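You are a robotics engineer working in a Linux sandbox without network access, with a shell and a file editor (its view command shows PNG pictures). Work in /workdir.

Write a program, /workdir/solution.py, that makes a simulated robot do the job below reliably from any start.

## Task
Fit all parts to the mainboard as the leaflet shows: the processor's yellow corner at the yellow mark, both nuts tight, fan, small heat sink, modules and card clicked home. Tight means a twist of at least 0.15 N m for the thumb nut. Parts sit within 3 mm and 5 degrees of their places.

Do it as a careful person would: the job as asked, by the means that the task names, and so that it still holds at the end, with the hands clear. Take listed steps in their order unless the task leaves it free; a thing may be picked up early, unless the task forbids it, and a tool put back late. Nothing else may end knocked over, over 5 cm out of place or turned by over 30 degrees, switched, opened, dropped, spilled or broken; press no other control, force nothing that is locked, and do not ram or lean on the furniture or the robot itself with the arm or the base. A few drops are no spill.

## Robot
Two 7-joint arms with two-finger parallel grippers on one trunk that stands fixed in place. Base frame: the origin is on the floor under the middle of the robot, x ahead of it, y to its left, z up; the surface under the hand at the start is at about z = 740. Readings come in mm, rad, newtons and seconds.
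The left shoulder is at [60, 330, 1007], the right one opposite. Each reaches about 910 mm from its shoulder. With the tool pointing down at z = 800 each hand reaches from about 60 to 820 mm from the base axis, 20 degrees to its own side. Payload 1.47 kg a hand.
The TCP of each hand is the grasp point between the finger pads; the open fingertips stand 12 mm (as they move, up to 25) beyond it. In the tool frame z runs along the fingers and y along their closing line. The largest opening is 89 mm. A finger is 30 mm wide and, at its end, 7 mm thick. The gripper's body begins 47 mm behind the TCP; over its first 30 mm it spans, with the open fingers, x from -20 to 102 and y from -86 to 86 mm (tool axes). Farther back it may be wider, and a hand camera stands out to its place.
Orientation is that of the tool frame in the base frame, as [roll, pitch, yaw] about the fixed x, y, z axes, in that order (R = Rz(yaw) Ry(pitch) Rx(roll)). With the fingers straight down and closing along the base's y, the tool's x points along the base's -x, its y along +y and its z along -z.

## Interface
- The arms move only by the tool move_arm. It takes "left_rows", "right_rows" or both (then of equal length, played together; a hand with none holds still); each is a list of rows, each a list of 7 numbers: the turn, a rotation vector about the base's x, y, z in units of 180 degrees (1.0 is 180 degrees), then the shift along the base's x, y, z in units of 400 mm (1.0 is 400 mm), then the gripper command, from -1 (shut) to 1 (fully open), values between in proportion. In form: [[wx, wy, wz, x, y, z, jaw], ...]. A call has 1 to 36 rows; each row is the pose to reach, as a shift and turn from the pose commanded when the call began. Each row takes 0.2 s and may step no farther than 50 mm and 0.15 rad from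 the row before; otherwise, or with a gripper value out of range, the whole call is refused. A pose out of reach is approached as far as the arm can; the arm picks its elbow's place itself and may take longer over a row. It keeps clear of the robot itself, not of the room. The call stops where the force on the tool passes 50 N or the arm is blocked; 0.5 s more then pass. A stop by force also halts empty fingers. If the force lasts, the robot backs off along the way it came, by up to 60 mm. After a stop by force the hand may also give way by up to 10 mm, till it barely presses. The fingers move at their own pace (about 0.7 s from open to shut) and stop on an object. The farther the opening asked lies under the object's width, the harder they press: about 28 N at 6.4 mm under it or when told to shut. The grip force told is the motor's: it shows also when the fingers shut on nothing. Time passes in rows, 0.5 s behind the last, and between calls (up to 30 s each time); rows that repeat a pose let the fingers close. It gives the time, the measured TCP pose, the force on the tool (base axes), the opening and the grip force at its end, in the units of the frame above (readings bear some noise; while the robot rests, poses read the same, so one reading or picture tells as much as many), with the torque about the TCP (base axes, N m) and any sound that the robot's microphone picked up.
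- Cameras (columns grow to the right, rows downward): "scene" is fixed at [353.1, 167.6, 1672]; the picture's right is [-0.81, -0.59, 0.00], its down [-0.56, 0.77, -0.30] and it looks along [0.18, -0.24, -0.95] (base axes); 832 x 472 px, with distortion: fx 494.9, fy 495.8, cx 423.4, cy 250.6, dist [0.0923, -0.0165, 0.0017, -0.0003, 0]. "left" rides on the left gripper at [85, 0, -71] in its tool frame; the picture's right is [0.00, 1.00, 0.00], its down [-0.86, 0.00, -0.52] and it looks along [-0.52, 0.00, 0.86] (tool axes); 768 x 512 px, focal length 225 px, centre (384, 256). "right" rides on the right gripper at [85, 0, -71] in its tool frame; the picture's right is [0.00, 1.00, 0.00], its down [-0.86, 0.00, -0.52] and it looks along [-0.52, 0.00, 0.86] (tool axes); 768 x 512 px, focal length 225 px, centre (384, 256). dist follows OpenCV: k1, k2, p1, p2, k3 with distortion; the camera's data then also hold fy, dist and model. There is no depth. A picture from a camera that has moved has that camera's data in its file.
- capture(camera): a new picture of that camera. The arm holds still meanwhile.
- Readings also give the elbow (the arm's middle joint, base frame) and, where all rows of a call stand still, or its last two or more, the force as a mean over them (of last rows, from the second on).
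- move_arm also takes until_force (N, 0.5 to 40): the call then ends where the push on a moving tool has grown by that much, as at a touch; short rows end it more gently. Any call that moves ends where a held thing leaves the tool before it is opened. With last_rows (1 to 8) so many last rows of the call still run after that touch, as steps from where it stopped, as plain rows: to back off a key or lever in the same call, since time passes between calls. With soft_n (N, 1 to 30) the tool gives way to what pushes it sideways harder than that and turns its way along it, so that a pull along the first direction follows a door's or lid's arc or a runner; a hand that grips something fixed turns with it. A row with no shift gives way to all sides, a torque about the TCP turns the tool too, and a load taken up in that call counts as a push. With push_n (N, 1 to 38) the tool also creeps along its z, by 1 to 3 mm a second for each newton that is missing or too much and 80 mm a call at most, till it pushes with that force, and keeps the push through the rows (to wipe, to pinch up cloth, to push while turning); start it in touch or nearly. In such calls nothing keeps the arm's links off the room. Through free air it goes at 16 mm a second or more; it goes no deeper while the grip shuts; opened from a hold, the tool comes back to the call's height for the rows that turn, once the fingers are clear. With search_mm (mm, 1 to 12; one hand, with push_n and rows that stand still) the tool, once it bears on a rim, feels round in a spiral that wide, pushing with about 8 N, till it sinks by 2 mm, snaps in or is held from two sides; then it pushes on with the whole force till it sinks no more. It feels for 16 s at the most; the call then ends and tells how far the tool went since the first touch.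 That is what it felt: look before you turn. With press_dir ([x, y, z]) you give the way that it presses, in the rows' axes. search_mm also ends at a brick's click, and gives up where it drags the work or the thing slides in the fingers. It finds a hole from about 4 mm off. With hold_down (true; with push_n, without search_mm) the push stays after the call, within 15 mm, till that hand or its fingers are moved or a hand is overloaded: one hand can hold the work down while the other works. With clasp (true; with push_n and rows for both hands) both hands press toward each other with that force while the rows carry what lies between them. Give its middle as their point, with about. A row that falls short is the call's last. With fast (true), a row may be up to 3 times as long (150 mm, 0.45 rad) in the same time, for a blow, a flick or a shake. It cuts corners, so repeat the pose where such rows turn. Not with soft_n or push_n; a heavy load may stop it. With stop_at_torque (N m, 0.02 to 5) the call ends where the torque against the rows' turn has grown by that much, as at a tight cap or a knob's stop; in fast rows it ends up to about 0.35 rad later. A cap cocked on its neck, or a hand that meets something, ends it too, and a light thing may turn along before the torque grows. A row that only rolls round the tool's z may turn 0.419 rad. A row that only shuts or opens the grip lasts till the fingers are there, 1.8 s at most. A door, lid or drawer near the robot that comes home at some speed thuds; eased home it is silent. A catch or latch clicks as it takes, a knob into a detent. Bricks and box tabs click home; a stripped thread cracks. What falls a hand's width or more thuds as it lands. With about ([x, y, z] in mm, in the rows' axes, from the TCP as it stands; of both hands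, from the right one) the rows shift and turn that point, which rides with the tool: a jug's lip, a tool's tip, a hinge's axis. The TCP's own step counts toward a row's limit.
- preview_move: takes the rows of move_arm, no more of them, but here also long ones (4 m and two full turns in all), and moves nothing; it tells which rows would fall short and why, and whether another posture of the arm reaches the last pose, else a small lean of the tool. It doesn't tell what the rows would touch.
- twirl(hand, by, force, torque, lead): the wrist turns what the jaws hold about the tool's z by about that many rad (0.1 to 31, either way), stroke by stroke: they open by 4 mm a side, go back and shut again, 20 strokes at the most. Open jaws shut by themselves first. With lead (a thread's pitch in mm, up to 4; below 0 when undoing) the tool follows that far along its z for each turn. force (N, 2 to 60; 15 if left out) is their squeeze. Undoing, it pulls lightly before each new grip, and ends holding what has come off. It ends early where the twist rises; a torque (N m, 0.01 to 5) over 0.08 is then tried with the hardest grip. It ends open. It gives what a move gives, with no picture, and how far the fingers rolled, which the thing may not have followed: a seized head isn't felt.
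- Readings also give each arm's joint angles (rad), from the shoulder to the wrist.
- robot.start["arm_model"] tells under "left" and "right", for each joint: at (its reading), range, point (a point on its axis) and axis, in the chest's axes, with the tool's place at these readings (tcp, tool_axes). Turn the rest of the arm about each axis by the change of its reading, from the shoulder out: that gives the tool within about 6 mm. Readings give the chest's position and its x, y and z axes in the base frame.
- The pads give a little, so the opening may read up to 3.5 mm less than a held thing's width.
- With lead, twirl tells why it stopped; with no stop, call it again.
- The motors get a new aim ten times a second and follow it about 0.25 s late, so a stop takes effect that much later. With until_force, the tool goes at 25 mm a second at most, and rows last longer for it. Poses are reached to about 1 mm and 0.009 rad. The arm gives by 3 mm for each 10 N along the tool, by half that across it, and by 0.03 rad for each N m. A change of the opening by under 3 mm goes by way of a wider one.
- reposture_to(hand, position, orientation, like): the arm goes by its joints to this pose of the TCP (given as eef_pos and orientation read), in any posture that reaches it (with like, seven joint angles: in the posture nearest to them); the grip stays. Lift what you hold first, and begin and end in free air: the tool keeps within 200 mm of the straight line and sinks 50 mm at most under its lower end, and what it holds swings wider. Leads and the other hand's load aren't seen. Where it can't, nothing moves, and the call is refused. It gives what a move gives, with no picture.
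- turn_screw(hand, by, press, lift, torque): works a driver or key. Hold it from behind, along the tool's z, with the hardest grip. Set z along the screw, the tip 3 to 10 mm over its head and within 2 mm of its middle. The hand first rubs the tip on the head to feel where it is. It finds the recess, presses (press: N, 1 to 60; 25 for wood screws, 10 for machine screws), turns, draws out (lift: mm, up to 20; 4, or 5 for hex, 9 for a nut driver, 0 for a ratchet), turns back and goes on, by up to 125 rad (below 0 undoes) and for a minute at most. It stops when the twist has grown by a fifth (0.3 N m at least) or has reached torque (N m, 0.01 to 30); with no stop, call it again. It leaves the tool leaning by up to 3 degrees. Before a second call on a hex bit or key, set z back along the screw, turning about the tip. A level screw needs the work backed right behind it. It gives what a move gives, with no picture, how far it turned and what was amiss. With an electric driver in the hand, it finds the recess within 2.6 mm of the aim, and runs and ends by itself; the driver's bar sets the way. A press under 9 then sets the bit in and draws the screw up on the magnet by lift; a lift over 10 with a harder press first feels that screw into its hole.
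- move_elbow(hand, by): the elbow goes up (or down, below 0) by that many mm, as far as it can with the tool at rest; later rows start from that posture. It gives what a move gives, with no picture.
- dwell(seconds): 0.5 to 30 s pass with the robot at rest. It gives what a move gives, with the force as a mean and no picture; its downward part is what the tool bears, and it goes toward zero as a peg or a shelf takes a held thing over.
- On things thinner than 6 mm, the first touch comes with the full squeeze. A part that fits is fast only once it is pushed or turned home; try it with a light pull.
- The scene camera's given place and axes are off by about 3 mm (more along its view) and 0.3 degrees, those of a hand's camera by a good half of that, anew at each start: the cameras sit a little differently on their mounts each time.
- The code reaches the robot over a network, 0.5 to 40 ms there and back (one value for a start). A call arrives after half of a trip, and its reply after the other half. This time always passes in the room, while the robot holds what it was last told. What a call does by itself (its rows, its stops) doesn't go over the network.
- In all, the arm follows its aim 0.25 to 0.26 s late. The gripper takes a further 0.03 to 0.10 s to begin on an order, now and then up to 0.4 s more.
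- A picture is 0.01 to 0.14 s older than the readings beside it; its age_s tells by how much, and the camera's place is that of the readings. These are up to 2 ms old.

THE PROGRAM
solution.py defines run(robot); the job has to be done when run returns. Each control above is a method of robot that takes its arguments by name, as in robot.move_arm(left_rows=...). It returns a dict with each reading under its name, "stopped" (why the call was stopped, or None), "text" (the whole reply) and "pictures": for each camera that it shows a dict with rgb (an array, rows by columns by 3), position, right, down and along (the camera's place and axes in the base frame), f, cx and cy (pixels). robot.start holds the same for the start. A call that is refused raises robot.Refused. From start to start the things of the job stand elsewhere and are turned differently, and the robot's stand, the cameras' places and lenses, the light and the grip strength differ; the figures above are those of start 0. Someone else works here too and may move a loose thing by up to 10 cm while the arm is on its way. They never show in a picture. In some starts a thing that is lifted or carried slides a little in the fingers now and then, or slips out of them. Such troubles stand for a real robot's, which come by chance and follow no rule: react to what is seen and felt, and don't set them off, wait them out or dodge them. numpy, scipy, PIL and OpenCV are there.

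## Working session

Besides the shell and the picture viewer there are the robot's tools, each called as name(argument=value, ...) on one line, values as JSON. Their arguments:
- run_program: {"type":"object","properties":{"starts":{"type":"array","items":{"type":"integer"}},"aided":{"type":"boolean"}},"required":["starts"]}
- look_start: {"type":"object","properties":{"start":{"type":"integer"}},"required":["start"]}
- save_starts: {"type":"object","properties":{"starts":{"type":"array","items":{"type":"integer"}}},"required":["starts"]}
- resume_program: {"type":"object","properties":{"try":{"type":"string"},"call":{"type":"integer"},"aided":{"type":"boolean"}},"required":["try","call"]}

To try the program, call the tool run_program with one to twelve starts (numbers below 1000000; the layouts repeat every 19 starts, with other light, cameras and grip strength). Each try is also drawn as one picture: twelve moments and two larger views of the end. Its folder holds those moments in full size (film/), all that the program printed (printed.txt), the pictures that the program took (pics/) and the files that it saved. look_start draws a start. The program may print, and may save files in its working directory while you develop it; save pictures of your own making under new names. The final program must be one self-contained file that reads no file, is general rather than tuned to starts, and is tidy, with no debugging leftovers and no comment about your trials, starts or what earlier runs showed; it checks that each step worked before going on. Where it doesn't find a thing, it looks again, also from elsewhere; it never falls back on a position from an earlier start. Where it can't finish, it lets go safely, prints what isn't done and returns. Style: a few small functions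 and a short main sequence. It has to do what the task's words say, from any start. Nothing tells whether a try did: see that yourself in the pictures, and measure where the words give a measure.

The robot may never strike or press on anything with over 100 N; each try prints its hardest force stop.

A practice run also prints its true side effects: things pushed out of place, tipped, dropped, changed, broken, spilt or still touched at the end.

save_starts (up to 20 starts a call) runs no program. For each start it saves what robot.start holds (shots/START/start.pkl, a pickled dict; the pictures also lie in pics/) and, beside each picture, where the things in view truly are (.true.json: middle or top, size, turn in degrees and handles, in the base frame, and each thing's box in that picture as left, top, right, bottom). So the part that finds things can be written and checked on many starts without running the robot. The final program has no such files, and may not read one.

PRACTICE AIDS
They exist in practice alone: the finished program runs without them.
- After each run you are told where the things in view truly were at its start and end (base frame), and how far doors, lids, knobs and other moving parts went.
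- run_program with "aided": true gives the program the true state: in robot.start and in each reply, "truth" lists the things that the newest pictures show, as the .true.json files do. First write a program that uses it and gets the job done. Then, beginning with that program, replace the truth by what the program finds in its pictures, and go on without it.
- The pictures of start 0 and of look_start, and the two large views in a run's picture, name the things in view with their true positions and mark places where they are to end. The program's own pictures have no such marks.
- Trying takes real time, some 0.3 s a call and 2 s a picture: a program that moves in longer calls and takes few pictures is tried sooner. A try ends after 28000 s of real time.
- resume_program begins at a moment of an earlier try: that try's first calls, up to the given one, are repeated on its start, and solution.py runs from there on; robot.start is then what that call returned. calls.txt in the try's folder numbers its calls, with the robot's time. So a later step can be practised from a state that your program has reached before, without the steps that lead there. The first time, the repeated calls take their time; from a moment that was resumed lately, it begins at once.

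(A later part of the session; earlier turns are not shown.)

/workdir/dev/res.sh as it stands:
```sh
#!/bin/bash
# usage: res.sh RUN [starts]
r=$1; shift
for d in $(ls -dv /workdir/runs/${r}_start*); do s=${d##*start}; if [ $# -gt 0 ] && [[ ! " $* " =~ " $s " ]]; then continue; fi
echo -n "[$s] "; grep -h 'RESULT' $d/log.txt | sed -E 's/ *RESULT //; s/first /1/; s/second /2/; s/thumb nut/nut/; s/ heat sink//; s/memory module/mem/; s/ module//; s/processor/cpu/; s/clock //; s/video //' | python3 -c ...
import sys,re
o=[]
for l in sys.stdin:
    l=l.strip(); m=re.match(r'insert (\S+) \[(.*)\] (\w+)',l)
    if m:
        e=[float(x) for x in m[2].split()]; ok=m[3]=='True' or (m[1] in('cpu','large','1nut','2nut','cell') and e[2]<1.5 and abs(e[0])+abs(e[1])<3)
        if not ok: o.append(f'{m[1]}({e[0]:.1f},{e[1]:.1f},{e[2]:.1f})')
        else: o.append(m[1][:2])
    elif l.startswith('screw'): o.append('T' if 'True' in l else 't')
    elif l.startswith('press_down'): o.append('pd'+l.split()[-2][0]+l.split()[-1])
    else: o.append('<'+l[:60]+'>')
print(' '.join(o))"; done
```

run_program(starts=[243,244,245,246,247,248,249,250,251,252,253,254], aided=true)

```text
start 243: the program ran to its end; ended at 897 s after 687 calls; force stops 0; side effects: none; picture: runs/036_start243/film.png
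truly, at the start (base frame, mm): mainboard middle [553.0, -38.0, 762.0], turned -86.0 degrees; processor middle [426.0, -197.0, 761.0], turned -108.0 degrees; large heat sink middle [658.0, -251.0, 755.0], turned -34.0 degrees; clock cell middle [476.0, -211.0, 758.0], turned -108.0 degrees; thumb nut middle [402.0, -246.0, 764.0], turned -108.0 degrees; thumb nut middle [446.0, -260.0, 764.0], turned -108.0 degrees; processor fan middle [705.0, 161.0, 747.0], turned 82.0 degrees; small heat sink middle [689.0, 45.0, 749.0], turned 43.0 degrees; flash module middle [512.0, -250.0, 767.0], turned -108.0 degrees; video card middle [465.0, 90.0, 777.0], turned 3.0 degrees; memory module middle [460.0, 163.0, 764.0], turned 3.0 degrees; memory module middle [463.0, 128.0, 764.0], turned 3.0 degrees; card holder middle [462.0, 128.0, 749.0], turned -87.0 degrees; parts holder middle [460.0, -234.0, 751.0], turned -108.0 degrees; blue lead middle [468.0, -373.0, 742.0]; large red button middle [508.0, 410.0, 755.0], turned -90.0 degrees
truly, at the end (base frame, mm): mainboard middle [553.0, -36.0, 762.0], turned -86.0 degrees; large heat sink middle [571.0, -34.0, 782.0], turned 94.0 degrees; clock cell middle [606.0, 35.0, 766.0], turned -86.0 degrees; thumb nut middle [567.0, 15.0, 789.0], turned 75.0 degrees; thumb nut middle [574.0, -85.0, 790.0], turned 113.0 degrees; processor fan middle [571.0, -34.0, 799.0], turned 93.0 degrees; small heat sink middle [534.0, 29.0, 766.0], turned 94.0 degrees; flash module middle [615.0, -100.0, 776.0], turned -86.0 degrees; video card middle [622.0, -32.0, 787.0], turned -86.0 degrees; memory module middle [486.0, -40.0, 773.0], turned -86.0 degrees; memory module middle [510.0, -39.0, 773.0], turned -86.0 degrees; blue lead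 middle [468.0, -373.0, 742.0]; parts holder middle [460.0, -233.0, 751.0], turned -108.0 degrees; large red button middle [508.0, 410.0, 755.0], turned -90.0 degrees; large blue button middle [508.0, 470.0, 755.0], turned -90.0 degrees; large green button middle [568.0, 410.0, 755.0], turned -90.0 degrees
All parts are fitted, the nuts are tight and 6 catches hold.

start 244: the program ran to its end; ended at 995 s after 743 calls; force stops 0; side effects: none; picture: runs/036_start244/film.png
truly, at the start (base frame, mm): mainboard middle [589.0, 20.0, 762.0], turned -95.0 degrees; processor middle [436.0, -131.0, 761.0], turned -104.0 degrees; large heat sink middle [672.0, -196.0, 755.0], turned 168.0 degrees; clock cell middle [487.0, -142.0, 758.0], turned -104.0 degrees; thumb nut middle [415.0, -181.0, 764.0], turned -104.0 degrees; thumb nut middle [460.0, -193.0, 764.0], turned -104.0 degrees; processor fan middle [682.0, 161.0, 747.0], turned 79.0 degrees; small heat sink middle [618.0, 186.0, 749.0], turned -164.0 degrees; flash module middle [525.0, -178.0, 767.0], turned -104.0 degrees; video card middle [484.0, 157.0, 777.0], turned 1.0 degrees; memory module middle [483.0, 230.0, 764.0], turned 1.0 degrees; memory module middle [483.0, 195.0, 764.0], turned 1.0 degrees; card holder middle [483.0, 195.0, 749.0], turned -89.0 degrees; parts holder middle [473.0, -165.0, 751.0], turned -104.0 degrees; blue lead middle [467.0, -323.0, 742.0]; blue plug middle [590.0, -284.0, 746.0], turned -90.0 degrees
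truly, at the end (base frame, mm): mainboard middle [589.0, 19.0, 762.0], turned -94.0 degrees; flash module middle [641.0, -53.0, 776.0], turned -95.0 degrees; video card middle [658.0, 14.0, 786.0], turned -95.0 degrees; memory module middle [521.0, 25.0, 773.0], turned -95.0 degrees; memory module middle [546.0, 23.0, 773.0], turned -95.0 degrees; blue lead middle [467.0, -323.0, 742.0]; red lead middle [467.0, -438.0, 742.0]; card holder middle [483.0, 197.0, 749.0], turned -89.0 degrees; large red button middle [508.0, 460.0, 755.0], turned -90.0 degrees; parts holder middle [472.0, -164.0, 751.0], turned -105.0 degrees; blue plug middle [590.0, -284.0, 746.0], turned -90.0 degrees; blue plug middle [590.0, -362.0, 746.0], turned -90.0 degrees; red plug middle [590.0, -399.0, 746.0], turned -90.0 degrees; large green button middle [568.0, 460.0, 755.0], turned -90.0 degrees; large blue button middle [508.0, 520.0, 755.0], turned -90.0 degrees; red plug middle [590.0, -477.0, 746.0], turned -90.0 degrees
Looking again, because the fingers missed the large heat sink.
All parts are fitted, the nuts are tight and 6 catches hold.

start 245: the program ran to its end; ended at 1326 s after 887 calls; force stops 0; side effects: none; picture: runs/036_start245/film.png
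truly, at the start (base frame, mm): mainboard middle [690.0, -32.0, 762.0], turned -91.0 degrees; processor middle [504.0, -207.0, 761.0], turned -90.0 degrees; large heat sink middle [810.0, -224.0, 755.0], turned 10.0 degrees; clock cell middle [556.0, -205.0, 758.0], turned -90.0 degrees; thumb nut middle [496.0, -261.0, 764.0], turned -90.0 degrees; thumb nut middle [542.0, -261.0, 764.0], turned -90.0 degrees; processor fan middle [744.0, 121.0, 747.0], turned -160.0 degrees; small heat sink middle [831.0, 13.0, 749.0], turned -109.0 degrees; flash module middle [602.0, -231.0, 767.0], turned -90.0 degrees; video card middle [556.0, 100.0, 777.0], turned -6.0 degrees; memory module middle [563.0, 172.0, 764.0], turned -6.0 degrees; memory module middle [559.0, 138.0, 764.0], turned -6.0 degrees; card holder middle [559.0, 138.0, 749.0], turned -96.0 degrees; parts holder middle [548.0, -231.0, 751.0], turned -90.0 degrees; large red button middle [608.0, 410.0, 755.0], turned -90.0 degrees; blue lead middle [568.0, -373.0, 742.0]
truly, at the end (base frame, mm): mainboard middle [679.0, -36.0, 762.0], turned -96.0 degrees; large heat sink middle [697.0, -37.0, 782.0], turned 84.0 degrees; clock cell middle [743.0, 26.0, 766.0], turned -97.0 degrees; thumb nut middle [702.0, 12.0, 789.0], turned 59.0 degrees; thumb nut middle [691.0, -87.0, 790.0], turned 98.0 degrees; processor fan middle [697.0, -37.0, 799.0], turned 84.0 degrees; small heat sink middle [671.0, 32.0, 766.0], turned -97.0 degrees; flash module middle [729.0, -109.0, 775.0], turned -97.0 degrees; video card middle [748.0, -43.0, 786.0], turned -96.0 degrees; memory module middle [612.0, -28.0, 773.0], turned -96.0 degrees; memory module middle [636.0, -31.0, 773.0], turned -96.0 degrees; parts holder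 middle [547.0, -231.0, 751.0], turned -90.0 degrees; blue lead middle [568.0, -373.0, 742.0]; large red button middle [608.0, 410.0, 755.0], turned -90.0 degrees; red lead middle [567.0, -487.0, 742.0]; card holder middle [559.0, 140.0, 749.0], turned -97.0 degrees
Looking again, because the large heat sink slipped out of the fingers.
Looking again, because the first thumb nut did not go in.
Looking again, because the second memory module slipped out of the fingers.
All parts are fitted, the nuts are tight and 6 catches hold.

start 246: the program ran to its end; ended at 1544 s after 1053 calls; force stops 0; side effects: none; picture: runs/036_start246/film.png
truly, at the start (base frame, mm): mainboard middle [561.0, -38.0, 762.0], turned -91.0 degrees; processor middle [454.0, -224.0, 761.0], turned -70.0 degrees; large heat sink middle [719.0, -234.0, 755.0], turned -43.0 degrees; clock cell middle [502.0, -205.0, 758.0], turned -70.0 degrees; thumb nut middle [465.0, -278.0, 764.0], turned -70.0 degrees; thumb nut middle [508.0, -262.0, 764.0], turned -70.0 degrees; processor fan middle [723.0, 146.0, 747.0], turned 35.0 degrees; small heat sink middle [638.0, 106.0, 749.0], turned -59.0 degrees; flash module middle [554.0, -213.0, 767.0], turned -70.0 degrees; video card middle [504.0, 105.0, 777.0], turned -3.0 degrees; memory module middle [508.0, 178.0, 764.0], turned -3.0 degrees; memory module middle [506.0, 143.0, 764.0], turned -3.0 degrees; card holder middle [506.0, 143.0, 749.0], turned -93.0 degrees; parts holder middle [504.0, -232.0, 751.0], turned -70.0 degrees; blue lead middle [468.0, -373.0, 742.0]; blue plug middle [591.0, -334.0, 746.0], turned -90.0 degrees
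truly, at the end (base frame, mm): mainboard middle [561.0, -37.0, 762.0], turned -91.0 degrees; large heat sink middle [579.0, -37.0, 782.0], turned 89.0 degrees; clock cell middle [620.0, 30.0, 767.0], turned -91.0 degrees; thumb nut middle [580.0, 12.0, 789.0], turned 69.0 degrees; thumb nut middle [577.0, -88.0, 790.0], turned 107.0 degrees; processor fan middle [579.0, -37.0, 799.0], turned -1.0 degrees; small heat sink middle [547.0, 29.0, 766.0], turned -92.0 degrees; flash module middle [617.0, -107.0, 776.0], turned 89.0 degrees; video card middle [630.0, -39.0, 786.0], turned -91.0 degrees; memory module middle [494.0, -36.0, 773.0], turned -91.0 degrees; memory module middle [518.0, -36.0, 774.0], turned -91.0 degrees; blue lead middle [468.0, -373.0, 742.0]; large red button middle [508.0, 410.0, 755.0], turned -90.0 degrees; parts holder middle [503.0, -232.0, 751.0], turned -70.0 degrees; large blue button middle [508.0, 470.0, 755.0], turned -90.0 degrees; blue plug middle [591.0, -334.0, 746.0], turned -90.0 degrees
Looking again, because the processor slipped out of the fingers.
Looking again, because the small heat sink slipped out of the fingers.
Looking again, because the small heat sink had to be laid down.
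Looking again, because the flash module slipped out of the fingers.
All parts are fitted, the nuts are tight and 6 catches hold.

start 247: the program ran to its end; ended at 862 s after 665 calls; force stops 0; side effects: none; picture: runs/036_start247/film.png
truly, at the start (base frame, mm): mainboard middle [491.0, -30.0, 762.0], turned 9.0 degrees; processor middle [435.0, -230.0, 761.0], turned -73.0 degrees; large heat sink middle [653.0, -185.0, 755.0], turned -75.0 degrees; clock cell middle [484.0, -213.0, 758.0], turned -73.0 degrees; thumb nut middle [443.0, -284.0, 764.0], turned -73.0 degrees; thumb nut middle [487.0, -271.0, 764.0], turned -73.0 degrees; processor fan middle [725.0, 149.0, 747.0], turned -12.0 degrees; small heat sink middle [664.0, 62.0, 749.0], turned 154.0 degrees; flash module middle [536.0, -225.0, 767.0], turned -73.0 degrees; video card middle [485.0, 115.0, 777.0], turned -3.0 degrees; memory module middle [489.0, 188.0, 764.0], turned -3.0 degrees; memory module middle [487.0, 153.0, 764.0], turned -3.0 degrees; card holder middle [487.0, 154.0, 749.0], turned -93.0 degrees; parts holder middle [484.0, -240.0, 751.0], turned -73.0 degrees; blue lead middle [468.0, -373.0, 742.0]; blue plug middle [591.0, -334.0, 746.0], turned -90.0 degrees
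truly, at the end (base frame, mm): mainboard middle [491.0, -31.0, 762.0], turned 9.0 degrees; large heat sink middle [487.0, -13.0, 782.0], turned 9.0 degrees; clock cell middle [415.0, 16.0, 766.0], turned 9.0 degrees; thumb nut middle [438.0, -21.0, 789.0], turned -9.0 degrees; thumb nut middle [537.0, -5.0, 790.0], turned 147.0 degrees; processor fan middle [487.0, -14.0, 799.0], turned 99.0 degrees; small heat sink middle [428.0, -56.0, 766.0], turned 99.0 degrees; flash module middle [549.0, 37.0, 775.0], turned -171.0 degrees; video card middle [480.0, 38.0, 787.0], turned 9.0 degrees; memory module middle [501.0, -97.0, 773.0], turned 9.0 degrees; memory module middle [498.0, -73.0, 774.0], turned 9.0 degrees; blue lead middle [468.0, -373.0, 742.0]; parts holder middle [484.0, -240.0, 751.0], turned -73.0 degrees; large red button middle [508.0, 410.0, 755.0], turned -90.0 degrees; large blue button middle [508.0, 470.0, 755.0], turned -90.0 degrees; large green button middle [568.0, 410.0, 755.0], turned -90.0 degrees
All parts are fitted, the nuts are tight and 6 catches hold.

start 248: the program ran to its end; ended at 125 s after 59 calls; force stops 0; side effects: none; picture: runs/036_start248/film.png
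truly, at the start (base frame, mm): mainboard middle [541.0, -25.0, 762.0], turned -87.0 degrees; processor middle [442.0, -175.0, 761.0], turned -111.0 degrees; large heat sink middle [664.0, -225.0, 755.0], turned -6.0 degrees; clock cell middle [491.0, -192.0, 758.0], turned -111.0 degrees; thumb nut middle [415.0, -223.0, 764.0], turned -111.0 degrees; thumb nut middle [458.0, -239.0, 764.0], turned -111.0 degrees; processor fan middle [665.0, 202.0, 747.0], turned -135.0 degrees; small heat sink middle [748.0, 8.0, 749.0], turned 121.0 degrees; flash module middle [524.0, -233.0, 767.0], turned -111.0 degrees; video card middle [526.0, 109.0, 777.0], turned 5.0 degrees; memory module middle [519.0, 181.0, 764.0], turned 5.0 degrees; memory module middle [522.0, 147.0, 764.0], turned 5.0 degrees; card holder middle [522.0, 147.0, 749.0], turned -85.0 degrees; large red button middle [508.0, 410.0, 755.0], turned -90.0 degrees; parts holder middle [474.0, -213.0, 751.0], turned -111.0 degrees; large green button middle [568.0, 410.0, 755.0], turned -90.0 degrees
truly, at the end (base frame, mm): mainboard middle [541.0, -25.0, 762.0], turned -87.0 degrees; processor middle [442.0, -175.0, 761.0], turned -111.0 degrees; large heat sink middle [664.0, -225.0, 755.0], turned -6.0 degrees; clock cell middle [491.0, -192.0, 758.0], turned -111.0 degrees; thumb nut middle [415.0, -223.0, 764.0], turned -111.0 degrees; thumb nut middle [458.0, -239.0, 764.0], turned -111.0 degrees; processor fan middle [665.0, 202.0, 747.0], turned -135.0 degrees; small heat sink middle [748.0, 8.0, 749.0], turned 121.0 degrees; flash module middle [524.0, -233.0, 767.0], turned -111.0 degrees; video card middle [526.0, 109.0, 777.0], turned 5.0 degrees; memory module middle [519.0, 181.0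, 764.0], turned 5.0 degrees; memory module middle [522.0, 147.0, 764.0], turned 5.0 degrees; blue lead middle [468.0, -373.0, 742.0]; large red button middle [508.0, 410.0, 755.0], turned -90.0 degrees; parts holder middle [474.0, -213.0, 751.0], turned -111.0 degrees; large blue button middle [508.0, 470.0, 755.0], turned -90.0 degrees
Stopped, because not found: fan. Not done: processor, large heat sink, first thumb nut, second thumb nut, fan, small heat sink, flash module, clock cell, video card, first memory module, second memory module

start 249: the program ran to its end; ended at 915 s after 705 calls; force stops 0; side effects: none; picture: runs/036_start249/film.png
truly, at the start (base frame, mm): mainboard middle [565.0, -25.0, 762.0], turned -95.0 degrees; processor middle [424.0, -167.0, 761.0], turned -95.0 degrees; large heat sink middle [636.0, -233.0, 755.0], turned -84.0 degrees; clock cell middle [476.0, -170.0, 758.0], turned -95.0 degrees; thumb nut middle [411.0, -220.0, 764.0], turned -95.0 degrees; thumb nut middle [457.0, -224.0, 764.0], turned -95.0 degrees; processor fan middle [717.0, 125.0, 747.0], turned -82.0 degrees; small heat sink middle [637.0, 175.0, 749.0], turned 163.0 degrees; flash module middle [519.0, -199.0, 767.0], turned -95.0 degrees; video card middle [509.0, 103.0, 777.0], turned 0.0 degrees; memory module middle [510.0, 176.0, 764.0], turned 0.0 degrees; memory module middle [510.0, 141.0, 764.0], turned 0.0 degrees; parts holder middle [465.0, -195.0, 751.0], turned -95.0 degrees; card holder middle [510.0, 141.0, 749.0], turned -90.0 degrees; blue lead middle [468.0, -373.0, 742.0]; blue plug middle [591.0, -334.0, 746.0], turned -90.0 degrees
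truly, at the end (base frame, mm): mainboard middle [564.0, -25.0, 762.0], turned -95.0 degrees; large heat sink middle [583.0, -26.0, 782.0], turned -95.0 degrees; clock cell middle [628.0, 38.0, 766.0], turned -95.0 degrees; thumb nut middle [587.0, 23.0, 789.0], turned -3.0 degrees; thumb nut middle [578.0, -77.0, 789.0], turned 23.0 degrees; processor fan middle [583.0, -26.0, 799.0], turned -95.0 degrees; small heat sink middle [555.0, 42.0, 766.0], turned -95.0 degrees; flash module middle [616.0, -98.0, 775.0], turned -96.0 degrees; video card middle [633.0, -31.0, 786.0], turned -95.0 degrees; memory module middle [497.0, -19.0, 773.0], turned -95.0 degrees; memory module middle [522.0, -22.0, 773.0], turned -95.0 degrees; blue lead middle [468.0, -373.0, 742.0]; large red button middle [508.0, 410.0, 755.0], turned -90.0 degrees; parts holder middle [465.0, -194.0, 751.0], turned -95.0 degrees; large blue button middle [508.0, 470.0, 755.0], turned -90.0 degrees; large green button middle [568.0, 410.0, 755.0], turned -90.0 degrees
All parts are fitted, the nuts are tight and 6 catches hold.

start 250: the program ran to its end; ended at 845 s after 664 calls; force stops 0; side effects: none; picture: runs/036_start250/film.png
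truly, at the start (base frame, mm): mainboard middle [622.0, -76.0, 762.0], turned -96.0 degrees; processor middle [482.0, -233.0, 761.0], turned -113.0 degrees; large heat sink middle [754.0, -252.0, 755.0], turned 47.0 degrees; clock cell middle [530.0, -252.0, 758.0], turned -113.0 degrees; thumb nut middle [453.0, -280.0, 764.0], turned -113.0 degrees; thumb nut middle [495.0, -298.0, 764.0], turned -113.0 degrees; processor fan middle [692.0, 77.0, 747.0], turned -149.0 degrees; small heat sink middle [770.0, 16.0, 749.0], turned 117.0 degrees; flash module middle [562.0, -294.0, 767.0], turned -113.0 degrees; video card middle [529.0, 61.0, 777.0], turned -8.0 degrees; memory module middle [539.0, 133.0, 764.0], turned -8.0 degrees; memory module middle [534.0, 99.0, 764.0], turned -8.0 degrees; parts holder middle [513.0, -273.0, 751.0], turned -113.0 degrees; blue plug middle [641.0, -384.0, 746.0], turned -90.0 degrees; blue lead middle [518.0, -423.0, 742.0]; blue plug middle [641.0, -462.0, 746.0], turned -90.0 degrees
truly, at the end (base frame, mm): mainboard middle [622.0, -77.0, 762.0], turned -96.0 degrees; large heat sink middle [639.0, -78.0, 782.0], turned 84.0 degrees; clock cell middle [687.0, -16.0, 767.0], turned -96.0 degrees; thumb nut middle [645.0, -29.0, 789.0], turned -5.0 degrees; thumb nut middle [634.0, -128.0, 790.0], turned 129.0 degrees; processor fan middle [639.0, -78.0, 799.0], turned 174.0 degrees; small heat sink middle [614.0, -9.0, 766.0], turned 83.0 degrees; flash module middle [672.0, -151.0, 776.0], turned -97.0 degrees; video card middle [691.0, -84.0, 786.0], turned -96.0 degrees; memory module middle [555.0, -69.0, 773.0], turned -96.0 degrees; memory module middle [579.0, -72.0, 773.0], turned -96.0 degrees; parts holder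 middle [513.0, -273.0, 751.0], turned -113.0 degrees; large red button middle [558.0, 360.0, 755.0], turned -90.0 degrees; blue lead middle [518.0, -423.0, 742.0]; large blue button middle [558.0, 420.0, 755.0], turned -90.0 degrees; large green button middle [618.0, 360.0, 755.0], turned -90.0 degrees
All parts are fitted, the nuts are tight and 6 catches hold.

start 251: the program ran to its end; ended at 962 s after 704 calls; force stops 0; side effects: none; picture: runs/036_start251/film.png
truly, at the start (base frame, mm): mainboard middle [544.0, 19.0, 762.0], turned -80.0 degrees; processor middle [448.0, -136.0, 761.0], turned -91.0 degrees; large heat sink middle [680.0, -174.0, 755.0], turned 3.0 degrees; clock cell middle [500.0, -135.0, 758.0], turned -91.0 degrees; thumb nut middle [439.0, -190.0, 764.0], turned -91.0 degrees; thumb nut middle [485.0, -191.0, 764.0], turned -91.0 degrees; processor fan middle [627.0, 181.0, 747.0], turned -25.0 degrees; small heat sink middle [721.0, 148.0, 749.0], turned -57.0 degrees; flash module middle [546.0, -163.0, 767.0], turned -91.0 degrees; video card middle [476.0, 162.0, 777.0], turned -4.0 degrees; memory module middle [481.0, 235.0, 764.0], turned -4.0 degrees; memory module middle [479.0, 200.0, 764.0], turned -4.0 degrees; card holder middle [479.0, 200.0, 749.0], turned -94.0 degrees; parts holder middle [492.0, -161.0, 751.0], turned -91.0 degrees; large red button middle [508.0, 460.0, 755.0], turned -90.0 degrees; blue lead middle [468.0, -323.0, 742.0]
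truly, at the end (base frame, mm): mainboard middle [544.0, 20.0, 762.0], turned -80.0 degrees; large heat sink middle [562.0, 25.0, 782.0], turned 100.0 degrees; clock cell middle [589.0, 98.0, 766.0], turned -79.0 degrees; thumb nut middle [553.0, 73.0, 789.0], turned 56.0 degrees; thumb nut middle [571.0, -26.0, 790.0], turned 90.0 degrees; processor fan middle [562.0, 25.0, 799.0], turned -80.0 degrees; small heat sink middle [518.0, 83.0, 766.0], turned 10.0 degrees; flash module middle [613.0, -36.0, 776.0], turned -80.0 degrees; video card middle [612.0, 33.0, 786.0], turned -79.0 degrees; memory module middle [478.0, 8.0, 773.0], turned -80.0 degrees; memory module middle [502.0, 13.0, 773.0], turned -80.0 degrees; blue lead middle [468.0, -323.0, 742.0]; red lead middle [467.0, -437.0, 742.0]; card holder middle [478.0, 199.0, 749.0], turned -94.0 degrees; large red button middle [508.0, 460.0, 755.0], turned -90.0 degrees; parts holder middle [492.0, -161.0, 751.0], turned -91.0 degrees
Looking again, because the flash module slipped out of the fingers.
All parts are fitted, the nuts are tight and 6 catches hold.

start 252: the program ran to its end; ended at 1012 s after 779 calls; force stops 0; side effects: none; picture: runs/036_start252/film.png
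truly, at the start (base frame, mm): mainboard middle [559.0, -33.0, 762.0], turned -99.0 degrees; processor middle [484.0, -184.0, 761.0], turned -88.0 degrees; large heat sink middle [697.0, -229.0, 755.0], turned 131.0 degrees; clock cell middle [536.0, -181.0, 758.0], turned -88.0 degrees; thumb nut middle [477.0, -239.0, 764.0], turned -88.0 degrees; thumb nut middle [523.0, -237.0, 764.0], turned -88.0 degrees; processor fan middle [618.0, 134.0, 747.0], turned 126.0 degrees; small heat sink middle [738.0, 63.0, 749.0], turned -83.0 degrees; flash module middle [582.0, -205.0, 767.0], turned -88.0 degrees; video card middle [481.0, 105.0, 777.0], turned -1.0 degrees; memory module middle [483.0, 178.0, 764.0], turned -1.0 degrees; memory module middle [482.0, 143.0, 764.0], turned -1.0 degrees; blue plug middle [590.0, -334.0, 746.0], turned -90.0 degrees; parts holder middle [528.0, -207.0, 751.0], turned -88.0 degrees; blue plug middle [590.0, -412.0, 746.0], turned -90.0 degrees; card holder middle [482.0, 143.0, 749.0], turned -91.0 degrees
truly, at the end (base frame, mm): mainboard middle [559.0, -33.0, 762.0], turned -99.0 degrees; large heat sink middle [577.0, -35.0, 782.0], turned 81.0 degrees; clock cell middle [626.0, 25.0, 766.0], turned -99.0 degrees; thumb nut middle [584.0, 13.0, 789.0], turned 152.0 degrees; thumb nut middle [569.0, -86.0, 790.0], turned 154.0 degrees; processor fan middle [577.0, -35.0, 799.0], turned 80.0 degrees; small heat sink middle [554.0, 34.0, 766.0], turned -99.0 degrees; flash module middle [605.0, -110.0, 776.0], turned -99.0 degrees; video card middle [627.0, -44.0, 786.0], turned -99.0 degrees; memory module middle [492.0, -23.0, 773.0], turned -99.0 degrees; memory module middle [516.0, -27.0, 773.0], turned -99.0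 degrees; blue lead middle [467.0, -373.0, 742.0]; large red button middle [508.0, 410.0, 755.0], turned -90.0 degrees; parts holder middle [528.0, -207.0, 751.0], turned -88.0 degrees; large blue button middle [508.0, 470.0, 755.0], turned -90.0 degrees; blue plug middle [590.0, -334.0, 746.0], turned -90.0 degrees
Looking again, because the fingers missed the small heat sink.
All parts are fitted, the nuts are tight and 6 catches hold.

start 253: the program ran to its end; ended at 1101 s after 800 calls; force stops 0; side effects: none; picture: runs/036_start253/film.png
truly, at the start (base frame, mm): mainboard middle [600.0, -29.0, 762.0], turned -86.0 degrees; processor middle [421.0, -209.0, 761.0], turned -80.0 degrees; large heat sink middle [659.0, -221.0, 755.0], turned -137.0 degrees; clock cell middle [471.0, -198.0, 758.0], turned -80.0 degrees; thumb nut middle [422.0, -264.0, 764.0], turned -80.0 degrees; thumb nut middle [467.0, -256.0, 764.0], turned -80.0 degrees; processor fan middle [734.0, 161.0, 747.0], turned 95.0 degrees; small heat sink middle [741.0, 25.0, 749.0], turned 78.0 degrees; flash module middle [521.0, -216.0, 767.0], turned -80.0 degrees; video card middle [484.0, 118.0, 777.0], turned -3.0 degrees; memory module middle [488.0, 190.0, 764.0], turned -3.0 degrees; memory module middle [486.0, 155.0, 764.0], turned -3.0 degrees; parts holder middle [468.0, -225.0, 751.0], turned -80.0 degrees; card holder middle [486.0, 156.0, 749.0], turned -93.0 degrees; blue lead middle [468.0, -373.0, 742.0]; large red button middle [508.0, 410.0, 755.0], turned -90.0 degrees
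truly, at the end (base frame, mm): mainboard middle [599.0, -29.0, 762.0], turned -86.0 degrees; large heat sink middle [618.0, -28.0, 782.0], turned -86.0 degrees; clock cell middle [652.0, 43.0, 766.0], turned -86.0 degrees; thumb nut middle [614.0, 22.0, 789.0], turned 0.0 degrees; thumb nut middle [621.0, -78.0, 789.0], turned -16.0 degrees; processor fan middle [618.0, -27.0, 799.0], turned 95.0 degrees; small heat sink middle [579.0, 36.0, 766.0], turned 94.0 degrees; flash module middle [662.0, -93.0, 777.0], turned -86.0 degrees; video card middle [668.0, -24.0, 786.0], turned -86.0 degrees; memory module middle [532.0, -34.0, 773.0], turned -86.0 degrees; memory module middle [556.0, -32.0, 773.0], turned -86.0 degrees; blue lead middle [468.0, -373.0, 742.0]; parts holder middle [470.0, -224.0, 751.0], turned -80.0 degrees; large red button middle [508.0, 410.0, 755.0], turned -90.0 degrees; large blue button middle [508.0, 470.0, 755.0], turned -90.0 degrees; large green button middle [568.0, 410.0, 755.0], turned -90.0 degrees
Looking again, because the processor slipped out of the fingers.
Looking again, because the clock cell slipped out of the fingers.
All parts are fitted, the nuts are tight and 6 catches hold.

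start 254: the program ran to its end; ended at 870 s after 661 calls; force stops 0; side effects: none; picture: runs/036_start254/film.png
truly, at the start (base frame, mm): mainboard middle [588.0, -36.0, 762.0], turned -91.0 degrees; processor middle [446.0, -191.0, 761.0], turned -98.0 degrees; large heat sink middle [680.0, -213.0, 755.0], turned 79.0 degrees; clock cell middle [497.0, -196.0, 758.0], turned -98.0 degrees; thumb nut middle [430.0, -243.0, 764.0], turned -98.0 degrees; thumb nut middle [476.0, -250.0, 764.0], turned -98.0 degrees; processor fan middle [699.0, 161.0, 747.0], turned -7.0 degrees; small heat sink middle [657.0, 86.0, 749.0], turned -74.0 degrees; flash module middle [539.0, -228.0, 767.0], turned -98.0 degrees; video card middle [528.0, 103.0, 777.0], turned -9.0 degrees; memory module middle [539.0, 175.0, 764.0], turned -9.0 degrees; memory module middle [534.0, 140.0, 764.0], turned -9.0 degrees; parts holder middle [486.0, -221.0, 751.0], turned -98.0 degrees; blue lead middle [468.0, -373.0, 742.0]; blue plug middle [591.0, -334.0, 746.0], turned -90.0 degrees; card holder middle [534.0, 141.0, 749.0], turned -99.0 degrees
truly, at the end (base frame, mm): mainboard middle [588.0, -36.0, 762.0], turned -91.0 degrees; large heat sink middle [605.0, -36.0, 782.0], turned 89.0 degrees; clock cell middle [647.0, 31.0, 766.0], turned -91.0 degrees; thumb nut middle [606.0, 13.0, 789.0], turned 5.0 degrees; thumb nut middle [605.0, -87.0, 790.0], turned 57.0 degrees; processor fan middle [605.0, -36.0, 799.0], turned 0.0 degrees; small heat sink middle [573.0, 30.0, 766.0], turned -90.0 degrees; flash module middle [645.0, -105.0, 776.0], turned -91.0 degrees; video card middle [657.0, -37.0, 786.0], turned -90.0 degrees; memory module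 middle [521.0, -36.0, 774.0], turned -91.0 degrees; memory module middle [545.0, -36.0, 774.0], turned -91.0 degrees; blue lead middle [468.0, -373.0, 742.0]; large red button middle [508.0, 410.0, 755.0], turned -90.0 degrees; parts holder middle [486.0, -221.0, 751.0], turned -98.0 degrees; large blue button middle [508.0, 470.0, 755.0], turned -90.0 degrees; large green button middle [568.0, 410.0, 755.0], turned -90.0 degrees
All parts are fitted, the nuts are tight and 6 catches hold.
```

```bash
cd /workdir; for s in $(seq 243 254); do echo -n "$s "; grep -h "AUDIT end" runs/036_start$s/log.txt; done; echo; dev/res.sh 036; cat runs/036_start248/log.txt | cut -c1-200 | head -120; ls runs/036_start248/pics
```

```text
243   AUDIT end lalar:1 fithu:0 sethu:0 fafan:1 smsma:0 flfla:0 clclo:0 vivid:0(-0.2) fimem:1(+0.3) semem:0(+0.3)
244   AUDIT end lalar:1 fithu:0 sethu:0 fafan:1 smsma:0 flfla:0 clclo:0 vivid:1(-0.3) fimem:0(+0.1) semem:1(-1.0)
245   AUDIT end lalar:0 fithu:0 sethu:0 fafan:0 smsma:0 flfla:1 clclo:45 vivid:0(+0.1) fimem:1(+0.2) semem:0(+0.1)
246   AUDIT end lalar:1 fithu:0 sethu:0 fafan:1 smsma:0 flfla:0 clclo:0 vivid:1(-0.1) fimem:1(+0.7) semem:1(+0.7)
247   AUDIT end lalar:1 fithu:0 sethu:0 fafan:1 smsma:0 flfla:0 clclo:0 vivid:1(-0.4) fimem:1(-0.1) semem:0(-0.3)
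248   AUDIT end
249   AUDIT end lalar:1 fithu:0 sethu:0 fafan:1 smsma:0 flfla:0 clclo:0 vivid:0(-0.9) fimem:1(+0.5) semem:1(-0.7)
250   AUDIT end lalar:1 fithu:0 sethu:0 fafan:1 smsma:0 flfla:0 clclo:0 vivid:1(-0.1) fimem:1(+0.0) semem:1(-0.2)
251   AUDIT end lalar:1 fithu:0 sethu:0 fafan:1 smsma:0 flfla:1 clclo:0 vivid:1(-0.8) fimem:1(+0.1) semem:0(-0.4)
252   AUDIT end lalar:0 fithu:0 sethu:0 fafan:0 smsma:0 flfla:1 clclo:0 vivid:1(-0.9) fimem:0(-0.5) semem:1(-0.8)
253   AUDIT end lalar:1 fithu:0 sethu:0 fafan:1 smsma:0 flfla:0 clclo:0 vivid:1(-0.8) fimem:0(-0.4) semem:1(-0.5)
254   AUDIT end lalar:1 fithu:0 sethu:0 fafan:1 smsma:0 flfla:1 clclo:0 vivid:2(-0.4) fimem:1(+0.4) semem:1(+0.4)

[243] cp pd1-0.2] la 1n 2n t T T T fa <heard pop 0> pd-0.5] sm fl ce ca 1m <lean 1mem -0.0 0.76  tilt 0> 2m <lean 1mem -1.1 0.91  tilt 1> <lean 2mem -0.0 0.88  tilt 0>
[244] cp pd--0.2] <lost the fingers missed the large> <found large [ 672.3 -196.2  739.5] yaw 167.8 tilt [-0.  0.] > la 1n 2n t T T T fa sm fl ce ca 1m <lean 1mem 0.1 0.84  tilt 1> 2mem(0.4,-0.9,-3.7) 2m <lean 1mem -2.8 0.82  tilt 3> <lean 2mem 1.7 0.61  tilt 1> <lean 1mem -0.3 0.78  tilt 0> <lean 2mem 1.5 0.61  tilt 1>
[245] cp pd--0.3] <lost the large slipped out of the fingers> <found large [ 791.2 -228.5  739.6] yaw 179.9 tilt [-0.  0.] > <found large [ 717.2 -165.6  739.5] yaw 179.5 tilt [-0.  0.] > la 1nut(-0.1,0.0,13.2) 1nut(0.2,0.1,13.1) 1nut(-0.4,-0.5,12.2) 1nut(3.6,2.9,19.9) 1nut(0.1,-0.2,12.4) 1nut(-0.2,-0.5,12.2) 1nut(0.3,-0.2,12.2) 1nut(-0.3,0.0,12.1) 1nut(-3.4,-2.4,11.5) <lost the 1nut did not go in> <found 1nut [ 781.2 -282.3  739.8] yaw -139.7 tilt [ 0. -0.] > 1n 2n t T T T fa <heard pop 0> pd-0.3] small(-1.0,0.2,-9.7) sm fl ce ca 1m <lean 1mem 0.5 0.95  tilt 1> <lost the 2mem slipped out of the fingers>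 <found 2mem [592.4 121.6 761.1] yaw -4.5 tilt [ 80.9 -36.8] 1> 2m <lean 1mem -1.4 0.89  tilt 1> <lean 2mem 0.5 0.72  tilt 0>
[246] <lost the cpu slipped out of the fingers> <found cpu [ 457.6 -213.6  758.2] yaw -88.5 tilt [ 0. -0.] 1.> cp pd0-0.] la 1nut(0.9,-0.1,5.0) 1n 2n t T T T fa <lost the small slipped out of the fingers> <found small [613.3 139.1 753.1] yaw 172.9 tilt [88.9 -3. ] 1> <untangle [ 1.13  0.74 -1.07  1.95 -1.57 -1.18  3.05]> <untangle [ 1.28  0.56 -1.66  2.02 -2.54 -1.24  2.5 ]> <untangle [ 1.29  0.54 -1.75  1.82 -2.61 -1.45  2.55]> <untangle [ 0.99  0.52  0.02  1.21 -0.12  1.45 -1.21]> <untangle [ 1.18  0.6  -1.67  1.68 -2.4  -1.65  3.06]> <untangle [ 1.27  0.41 -1.55  2.   -2.69 -1.18  2.65]> <untangle [ 1.31  0.49 -1.73  1.82 -2.65 -1.42  2.59]> <untangle [ 0.48  0.49  0.88  1.47 -0.75  1.74 -0.96]> <untangle [ 0.51  1.02 -1.07  0.81 -2.21 -1.66  3.06]> <untangle [ 1.29  0.48 -1.61  2.01 -2.63 -1.2   2.58]> <untangle [ 1.31  0.46 -1.7   1.81 -2.68 -1.42  2.62]> <heard thud 1> <lost the small had to be laid down> <untangle [ 0.28  1.05 -0.53  0.46 -2.68 -1.67  3.04]> <found small [592.  224.  753.4] yaw -159.6 tilt [ 85.6 -26.4> sm <lost the flash slipped out of the fingers> <found flash [ 677.  -153.3  743.2] yaw 66.6 tilt [90.  -0.2]> fl <untangle [-1.17  0.3   1.43  1.98  2.81 -1.14 -2.78]> ce ca 1m <lean 1mem -0.4 0.84  tilt 0> 2m <lean 1mem -4.9 0.76  tilt 5> <lean 2mem 0.7 0.80  tilt 1> <lean 1mem 0.1 0.82  tilt 1> <lean 2mem 0.6 0.81  tilt 1>
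[247] cp pd1-0.1] la 1n 2n t T T T fa sm fl ce ca 1m <lean 1mem 0.4 0.77  tilt 1> 2m <lean 1mem -7.3 0.72  tilt 9> <lean 2mem 0.4 0.89  tilt 0> <lean 1mem 0.2 0.91  tilt 1> <lean 2mem 0.4 0.89  tilt 0>
[248] <stopped not found: fan>
[249] cp pd-] la 1n 2n t T T T fan(0.4,-0.6,5.7) fa sm fl ce ca 1mem(0.6,-1.0,-2.4) 1m <lean 1mem 0.5 0.84  tilt 1> 2m <lean 1mem -5.0 0.65  tilt 6> <lean 2mem 0.2 0.75  tilt 1> <lean 1mem -1.1 0.76  tilt 1> <lean 2mem 0.3 0.74  tilt 1>
[250] cp pd0-0.2] la 1n 2n t T T T fa sm fl ce ca 1m <lean 1mem -0.5 0.92  tilt 0> 2m <lean 1mem -4.5 0.56  tilt 4> <lean 2mem 1.0 0.85  tilt 1> <lean 1mem -0.2 0.92  tilt 1> <lean 2mem 1.0 0.88  tilt 1>
[251] cp pd-] la 1n 2n t T T T fa <found small [721.  147.9 740.5] yaw 33.2 tilt [0. 0.] 1.66  > sm <lost the flash slipped out of the fingers> <found flash [603.6 -39.6 755.1] yaw 100.2 tilt [ 0. -0.] 1.1> fl ce ca 1m <lean 1mem 0.2 0.87  tilt 1> 2m <lean 1mem -0.8 0.92  tilt 1> <lean 2mem -0.2 0.80  tilt 0>
[252] <untangle [ 2.85 -0.63 -2.14  1.45 -0.53  1.35 -0.91]> cp pd0-0.2] la 1n 2n t T T T fa <heard pop 0> pd00.3] <lost the fingers missed the small> <found small [658.1  70.8 740.2] yaw -174.1 tilt [-0. -0.] 1.> sm fl ce ca 1m <lean 1mem 0.6 0.98  tilt 1> 2mem(0.7,-0.8,-1.1) 2m <lean 1mem 0.6 0.92  tilt 0> <lean 2mem 0.8 0.91  tilt 1>
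[253] <lost the cpu slipped out of the fingers> <found cpu [ 550.2 -158.3  752.5] yaw 108.1 tilt [   0.4 -176> cp pd20.1] la 1n 2n t T T T fa sm fl <lost the cell slipped out of the fingers> <found cell [ 473.1 -197.7  758. ] yaw -102.2 tilt [88.7 17.4> ce ca 1m <lean 1mem 0.2 0.88  tilt 0> 2m <lean 1mem 0.4 0.89  tilt 0> <lean 2mem 0.5 0.85  tilt 1>
[254] cp pd-] la 1n 2n t T T T fa sm fl ce ca 1m <lean 1mem -0.0 0.95  tilt 1> 2m <lean 1mem -1.0 0.91  tilt 1> <lean 2mem -0.2 0.84  tilt 1>
  #1 2s r roll n6  at [ 426.7 -177.9 1056.4] e [-0.6 -0.2  0. ] [-0.1 -0.1  0.5] f [ 0.  -0.1  0.1] w 88.7 q7 -0.17 tw -18 st 437  
  #2 4s l roll n7  at [ 464.1  265.1 1024.3] e [ 0.   0.4 -0.1] [ 0.  -0.2 -0.1] f [-1.   0.2  0.5] w 88.6 q7 -0.26 tw -25 st 426  
  elbow [ 0.53 -0.24 -0.33  2.12 -0.08  1.26 -0.36] 5.0 [-0.1   0.38  0.56  0.01 -0.1   0.05]
  #4 7s l cross n8  at [399.7 319.7 959.4] e [-0.3 -0.3 -0.6] [0.1 0.1 0.1] f [-0.   0.2 -0.2] w 88.6 q7 0.13 tw 0 st 330  
  #5 10s r cross n11  at [599.2 -84.1 970.3] e [-0.8  0.9  0.3] [ 0.2 -0.  -0.1] f [ 0.3  0.3 -0.1] w 88.7 q7 -1.38 tw -70 st 559  
  #7 look v001
  #8 17s r cross n29  at [ 599.8 -145.3  969.5] e [-0.2 -0.3 -0.5] [-0.3  0.1 -0.2] f [-0.1 -0.2  0.4] w 88.7 q7 1.47 tw 105 st 539  
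  #10 look v002
  elbow [ 0.88  0.42 -0.68  1.58  0.27  1.24  1.66] 19.5 [ 0.16  0.33  0.2  -0.19  0.07 -0.18]
  #12 23s r cross n16  at [ 401.7 -319.8  960.5] e [1.7 0.2 0.5] [-0.1 -0.2 -0.1] f [-0.5 -0.2  0. ] w 88.7 q7 0.34 tw -0 st 334  
  #13 27s l cross n17  at [600.   84.  969.9] e [ 0.  -1.  -0.1] [-0.3 -0.1  0. ] f [ 0.  -0.2  0.1] w 88.6 q7 -1.26 tw -70 st 560  
  #15 look v003
  #16 34s l cross n29  at [599.9 144.9 970.5] e [-0.1 -0.1  0.5] [ 0.1 -0.  -0.1] f [-0.2  0.1 -0.2] w 88.6 q7 1.66 tw 105 st 538  
  #18 look v004
  judge mainboard [541.8 -25.7 740. ] yaw -86.7 tilt [ 0. -0.] moved [-0.3  1.8 -0.   0.  -0.   1.3] edges 0.55 like 0.63
  judge mainboard [570.4 -24.2 740. ] yaw 93.3 tilt [-0.  0.] moved [ 1.9 -0.3 -0.  -0.   0.   5.3] edges 0.17 like 0.35
  judge mainboard [559.8 -17.8 740. ] yaw -171.2 tilt [0. 0.] moved [ 4.7  3.2 -0.   0.   0.   0.8] edges 0.12 like 0.36
  judge parts holder [ 473.5 -212.1  740. ] yaw -111.3 tilt [0. 0.] moved [ 0.3 -0.4  0.   0.   0.  -1.3] edges 0.70 like 0.84
  judge parts holder [ 509.7 -196.1  740. ] yaw 158.7 tilt [-0. -0.] moved [ 5.5  9.1 -0.  -0.  -0.   8.7] edges 0.43 like 0.57
  judge parts holder [ 505.2 -236.3  740. ] yaw 107.1 tilt [0. 0.] moved [ 4.2  3.5 -0.   0.   0.  -2.9] edges 0.09 like 0.56
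  judge card holder [523.1 149.2 740. ] yaw -85.0 tilt [0. 0.] moved [-3.8  4.4 -0.   0.   0.   0. ] edges 0.66 like 0.76
  judge card holder [ 471.1 -249.5  740. ] yaw 106.9 tilt [-0.  0.] moved [-13.1   3.4  -0.   -0.    0.    1.9] edges 0.09 like 0.39
  judge card holder [612.3 184.3 740. ] yaw -46.0 tilt [-0.  0.] moved [-2.4  2.3 -0.  -0.   0.   4. ] edges 0.23 like 0.44
  judge large heat sink [ 664.7 -224.2  740. ] yaw 174.0 tilt [ 0. -0.] moved [ 1.6 -2.7 -0.   0.  -0.  -1. ] edges 0.61 like 0.77
  judge large heat sink [ 688.  -276.1  740. ] yaw 61.4 tilt [-0.  0.] moved [-4.5 -0.  -0.  -0.   0.  -1.6] edges 0.17 like 0.65
  judge large heat sink [ 682.3 -227.7  740. ] yaw 45.7 tilt [-0.  0.] moved [-5.8  1.1  0.   0.   0.  -3.3] edges 0.22 like 0.62
  judge fan [665.7 203.6 740. ] yaw 5.0 tilt [-0. -0.] moved [-0.3  4.6 -0.  -0.  -0.   5. ] edges 0.35 like 0.64
  judge fan [ 528.5 -208.3  740. ] yaw 68.4 tilt [-0. -0.] moved [ -8.6   1.1  -0.   -0.    0.  -11.6] edges 0.13 like 0.65
  judge fan [ 521.  -233.3  740. ] yaw 73.8 tilt [-0.  0.] moved [-3.5 -0.2  0.  -0.   0.   3.8] edges 0.42 like 0.74
  judge small heat sink [747.9   8.  740. ] yaw 26.3 tilt [-0. -0.] moved [ 7.8  1.4 -0.  -0.  -0.   6.3] edges 0.46 like 0.58
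  judge small heat sink [ 582.6 -404.5  740. ] yaw 74.8 tilt [ 0. -0.] moved [-9.7  0.7  0.   0.  -0.  -5.2] edges 0.35 like 0.24
  judge small heat sink [ 579.5 -329.6  740. ] yaw 38.9 tilt [-0. -0.] moved [-4.2 -1.1  0.  -0.  -0.  -1.1] edges 0.13 like 0.12
  elbow [ 0.66  0.36 -0.39  1.59  0.14  1.22  1.74] 50.5 [-0.16 -0.05 -0.6  -0.07  0.   -0.09]
  #20 54s l cross n16  at [399.7 320.8 959.9] e [-0.3  0.8 -0.1] [ 0.1 -0.1  0.2] f [-0.1  0.1 -0. ] w 88.6 q7 0.21 tw -0 st 331  
  elbow [ 0.49 -0.47 -0.41  2.47 -0.2   1.12  0.18] 55.3 [ 0.93 -0.39 -0.    0.07 -0.1  -0.09]
  #22 57s r cross n7  at [ 480.4 -230.   971.5] e [0.4 0.  1.5] [0.  0.3 0.3] f [0.6 0.5 0. ] w 88.7 q7 0.05 tw 0 st 413  
  #24 look v005
  #25 61s r cross n12  at [ 699.7 -160.8  969.1] e [-0.  -0.7 -0.9] [ 0.1 -0.1 -0.1] f [ 0.   0.  -0.1] w 88.7 q7 0.92 tw 60 st 618  
  #27 look v006
  #28 65s r cross n12  at [ 399.2 -319.3  958.4] e [-0.8  0.7 -1.6] [ 0.1  0.1 -0.3] f [-0.4 -0.2  0.1] w 88.7 q7 0.21 tw -0 st 329  
  #30 68s l cross n7  at [478.9 231.2 968.9] e [-1.1  1.2 -1.1] [0.1 0.  0. ] f [-0.2  0.3  0.1] w 88.6 q7 0.06 tw -0 st 411  
  #32 look v007
  #34 73s l cross n12  at [701.1 160.5 972.5] e [1.4 0.4 2.5] [-0.1 -0.   0.1] f [-0.4 -0.1  0.1] w 88.6 q7 0.91 tw 60 st 621  
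  #36 look v008
  judge fan [665.7 203.5 740. ] yaw 7.6 tilt [-0. -0.] moved [-0.3  4.5 -0.  -0.  -0.   7.6] edges 0.28 like 0.60
  judge fan [ 520.  -206.4  740. ] yaw 70.9 tilt [-0.  0.] moved [-4.8  7.3 -0.  -0.   0.  -9.1] edges 0.00 like 0.62
  judge fan [ 522.9 -228.5  740. ] yaw 73.6 tilt [-0.  0.] moved [ 1.7 -0.3 -0.  -0.   0.   3.6] edges 0.38 like 0.71
  #38 80s l cross n12  at [400.5 317.6 960.6] e [ 0.5 -2.4  0.6] [ 0.   0.4 -0.1] f [ 0.1 -0.3 -0.1] w 88.6 q7 0.24 tw 0 st 330  
  #39 85s r cross n24  at [449.7 -59.5 970.9] e [-0.3  0.5  0.9] [ 0.2 -0.1  0.1] f [-0.2  0.2 -0. ] w 88.7 q7 -1.92 tw -110 st 451  
  #41 look v009
  #42 94s r cross n38  at [678.5 -60.2 970.1] e [-0.4  0.3  0.1] [-0.2  0.2  0.2] f [0.7 0.  1.4] w 88.7 q7 1.82 tw 120 st 620  
  #43 95s r cross n2  at [678.4 -61.1 969.9] e [-0.5 -0.6 -0.1] [0.2 0.  0.2] f [-0.7  0.1 -0.1] w 88.7 q7 1.81 tw 120 st 618  
  #45 look v010
  elbow [ 0.6   0.74 -0.35  1.02  0.24  1.35  1.99] 97.2 [ 0.47  0.03 -0.18  0.1   0.02  0.11]
  #47 101s r cross n18  at [ 400.8 -321.1  959.8] e [ 0.8 -1.1 -0.2] [ 0.  -0.  -0.1] f [ 0.  -0.4 -0.1] w 88.7 q7 0.18 tw -0 st 332  
  #48 107s l cross n24  at [450.4  59.7 968.2] e [ 0.4 -0.3 -1.8] [-0.1 -0.   0.1] f [0.2 0.1 0. ] w 88.6 q7 -1.93 tw -110 st 450  
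  #50 look v011
  #51 115s l cross n38  at [678.5  60.4 969.7] e [-0.4 -0.1 -0.3] [-0.   0.2 -0.2] f [ 0.   0.5 -0.5] w 88.6 q7 1.80 tw 120 st 619  
  #52 116s l cross n2  at [678.4  60.3 969.7] e [-0.5 -0.2 -0.3] [-0.   0.1 -0. ] f [ 0.1 -0.6  0.2] w 88.6 q7 1.80 tw 120 st 619  
  #54 look v012
  judge fan [664.6 201.2 740. ] yaw 1.2 tilt [ 0. -0.] moved [-1.4  2.2 -0.   0.  -0.   1.2] edges 0.30 like 0.62
  judge fan [ 525.  -206.8  740. ] yaw 70.2 tilt [-0. -0.] moved [-4.3  2.3 -0.  -0.  -0.  -9.8] edges 0.00 like 0.63
  judge fan [ 461.  -222.4  740. ] yaw 21.9 tilt [ 0. -0.] moved [ 4.5  6.5 -0.   0.  -0.   1.9] edges 0.11 like 0.66
  RESULT stopped not found: fan
  elbow [ 0.7   0.79 -0.55  1.    0.39  1.39  1.93] 120.8 [ 0.13  0.61  0.39 -0.02  0.09 -0.06]
  #56 125s l cross n18  at [398.7 319.1 959.6] e [-1.3 -0.9 -0.4] [0.1 0.  0.1] f [-0.8  0.5  0.1] w 88.6 q7 0.29 tw 0 st 330  
  AUDIT end
000_left.json
000_left.png
000_right.json
000_right.png
000_scene.json
000_scene.png
008_right.json
008_right.png
012_right.json
012_right.png
018_left.json
018_left.png
022_left.json
022_left.png
030_right.json
030_right.png
033_right.json
033_right.png
040_left.json
040_left.png
045_left.json
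045_left.png
052_right.json
052_right.png
057_right.json
057_right.png
064_left.json
064_left.png
069_left.json
069_left.png
073_scene.json
073_scene.png
074_left.json
074_left.png
075_right.json
075_right.png
```

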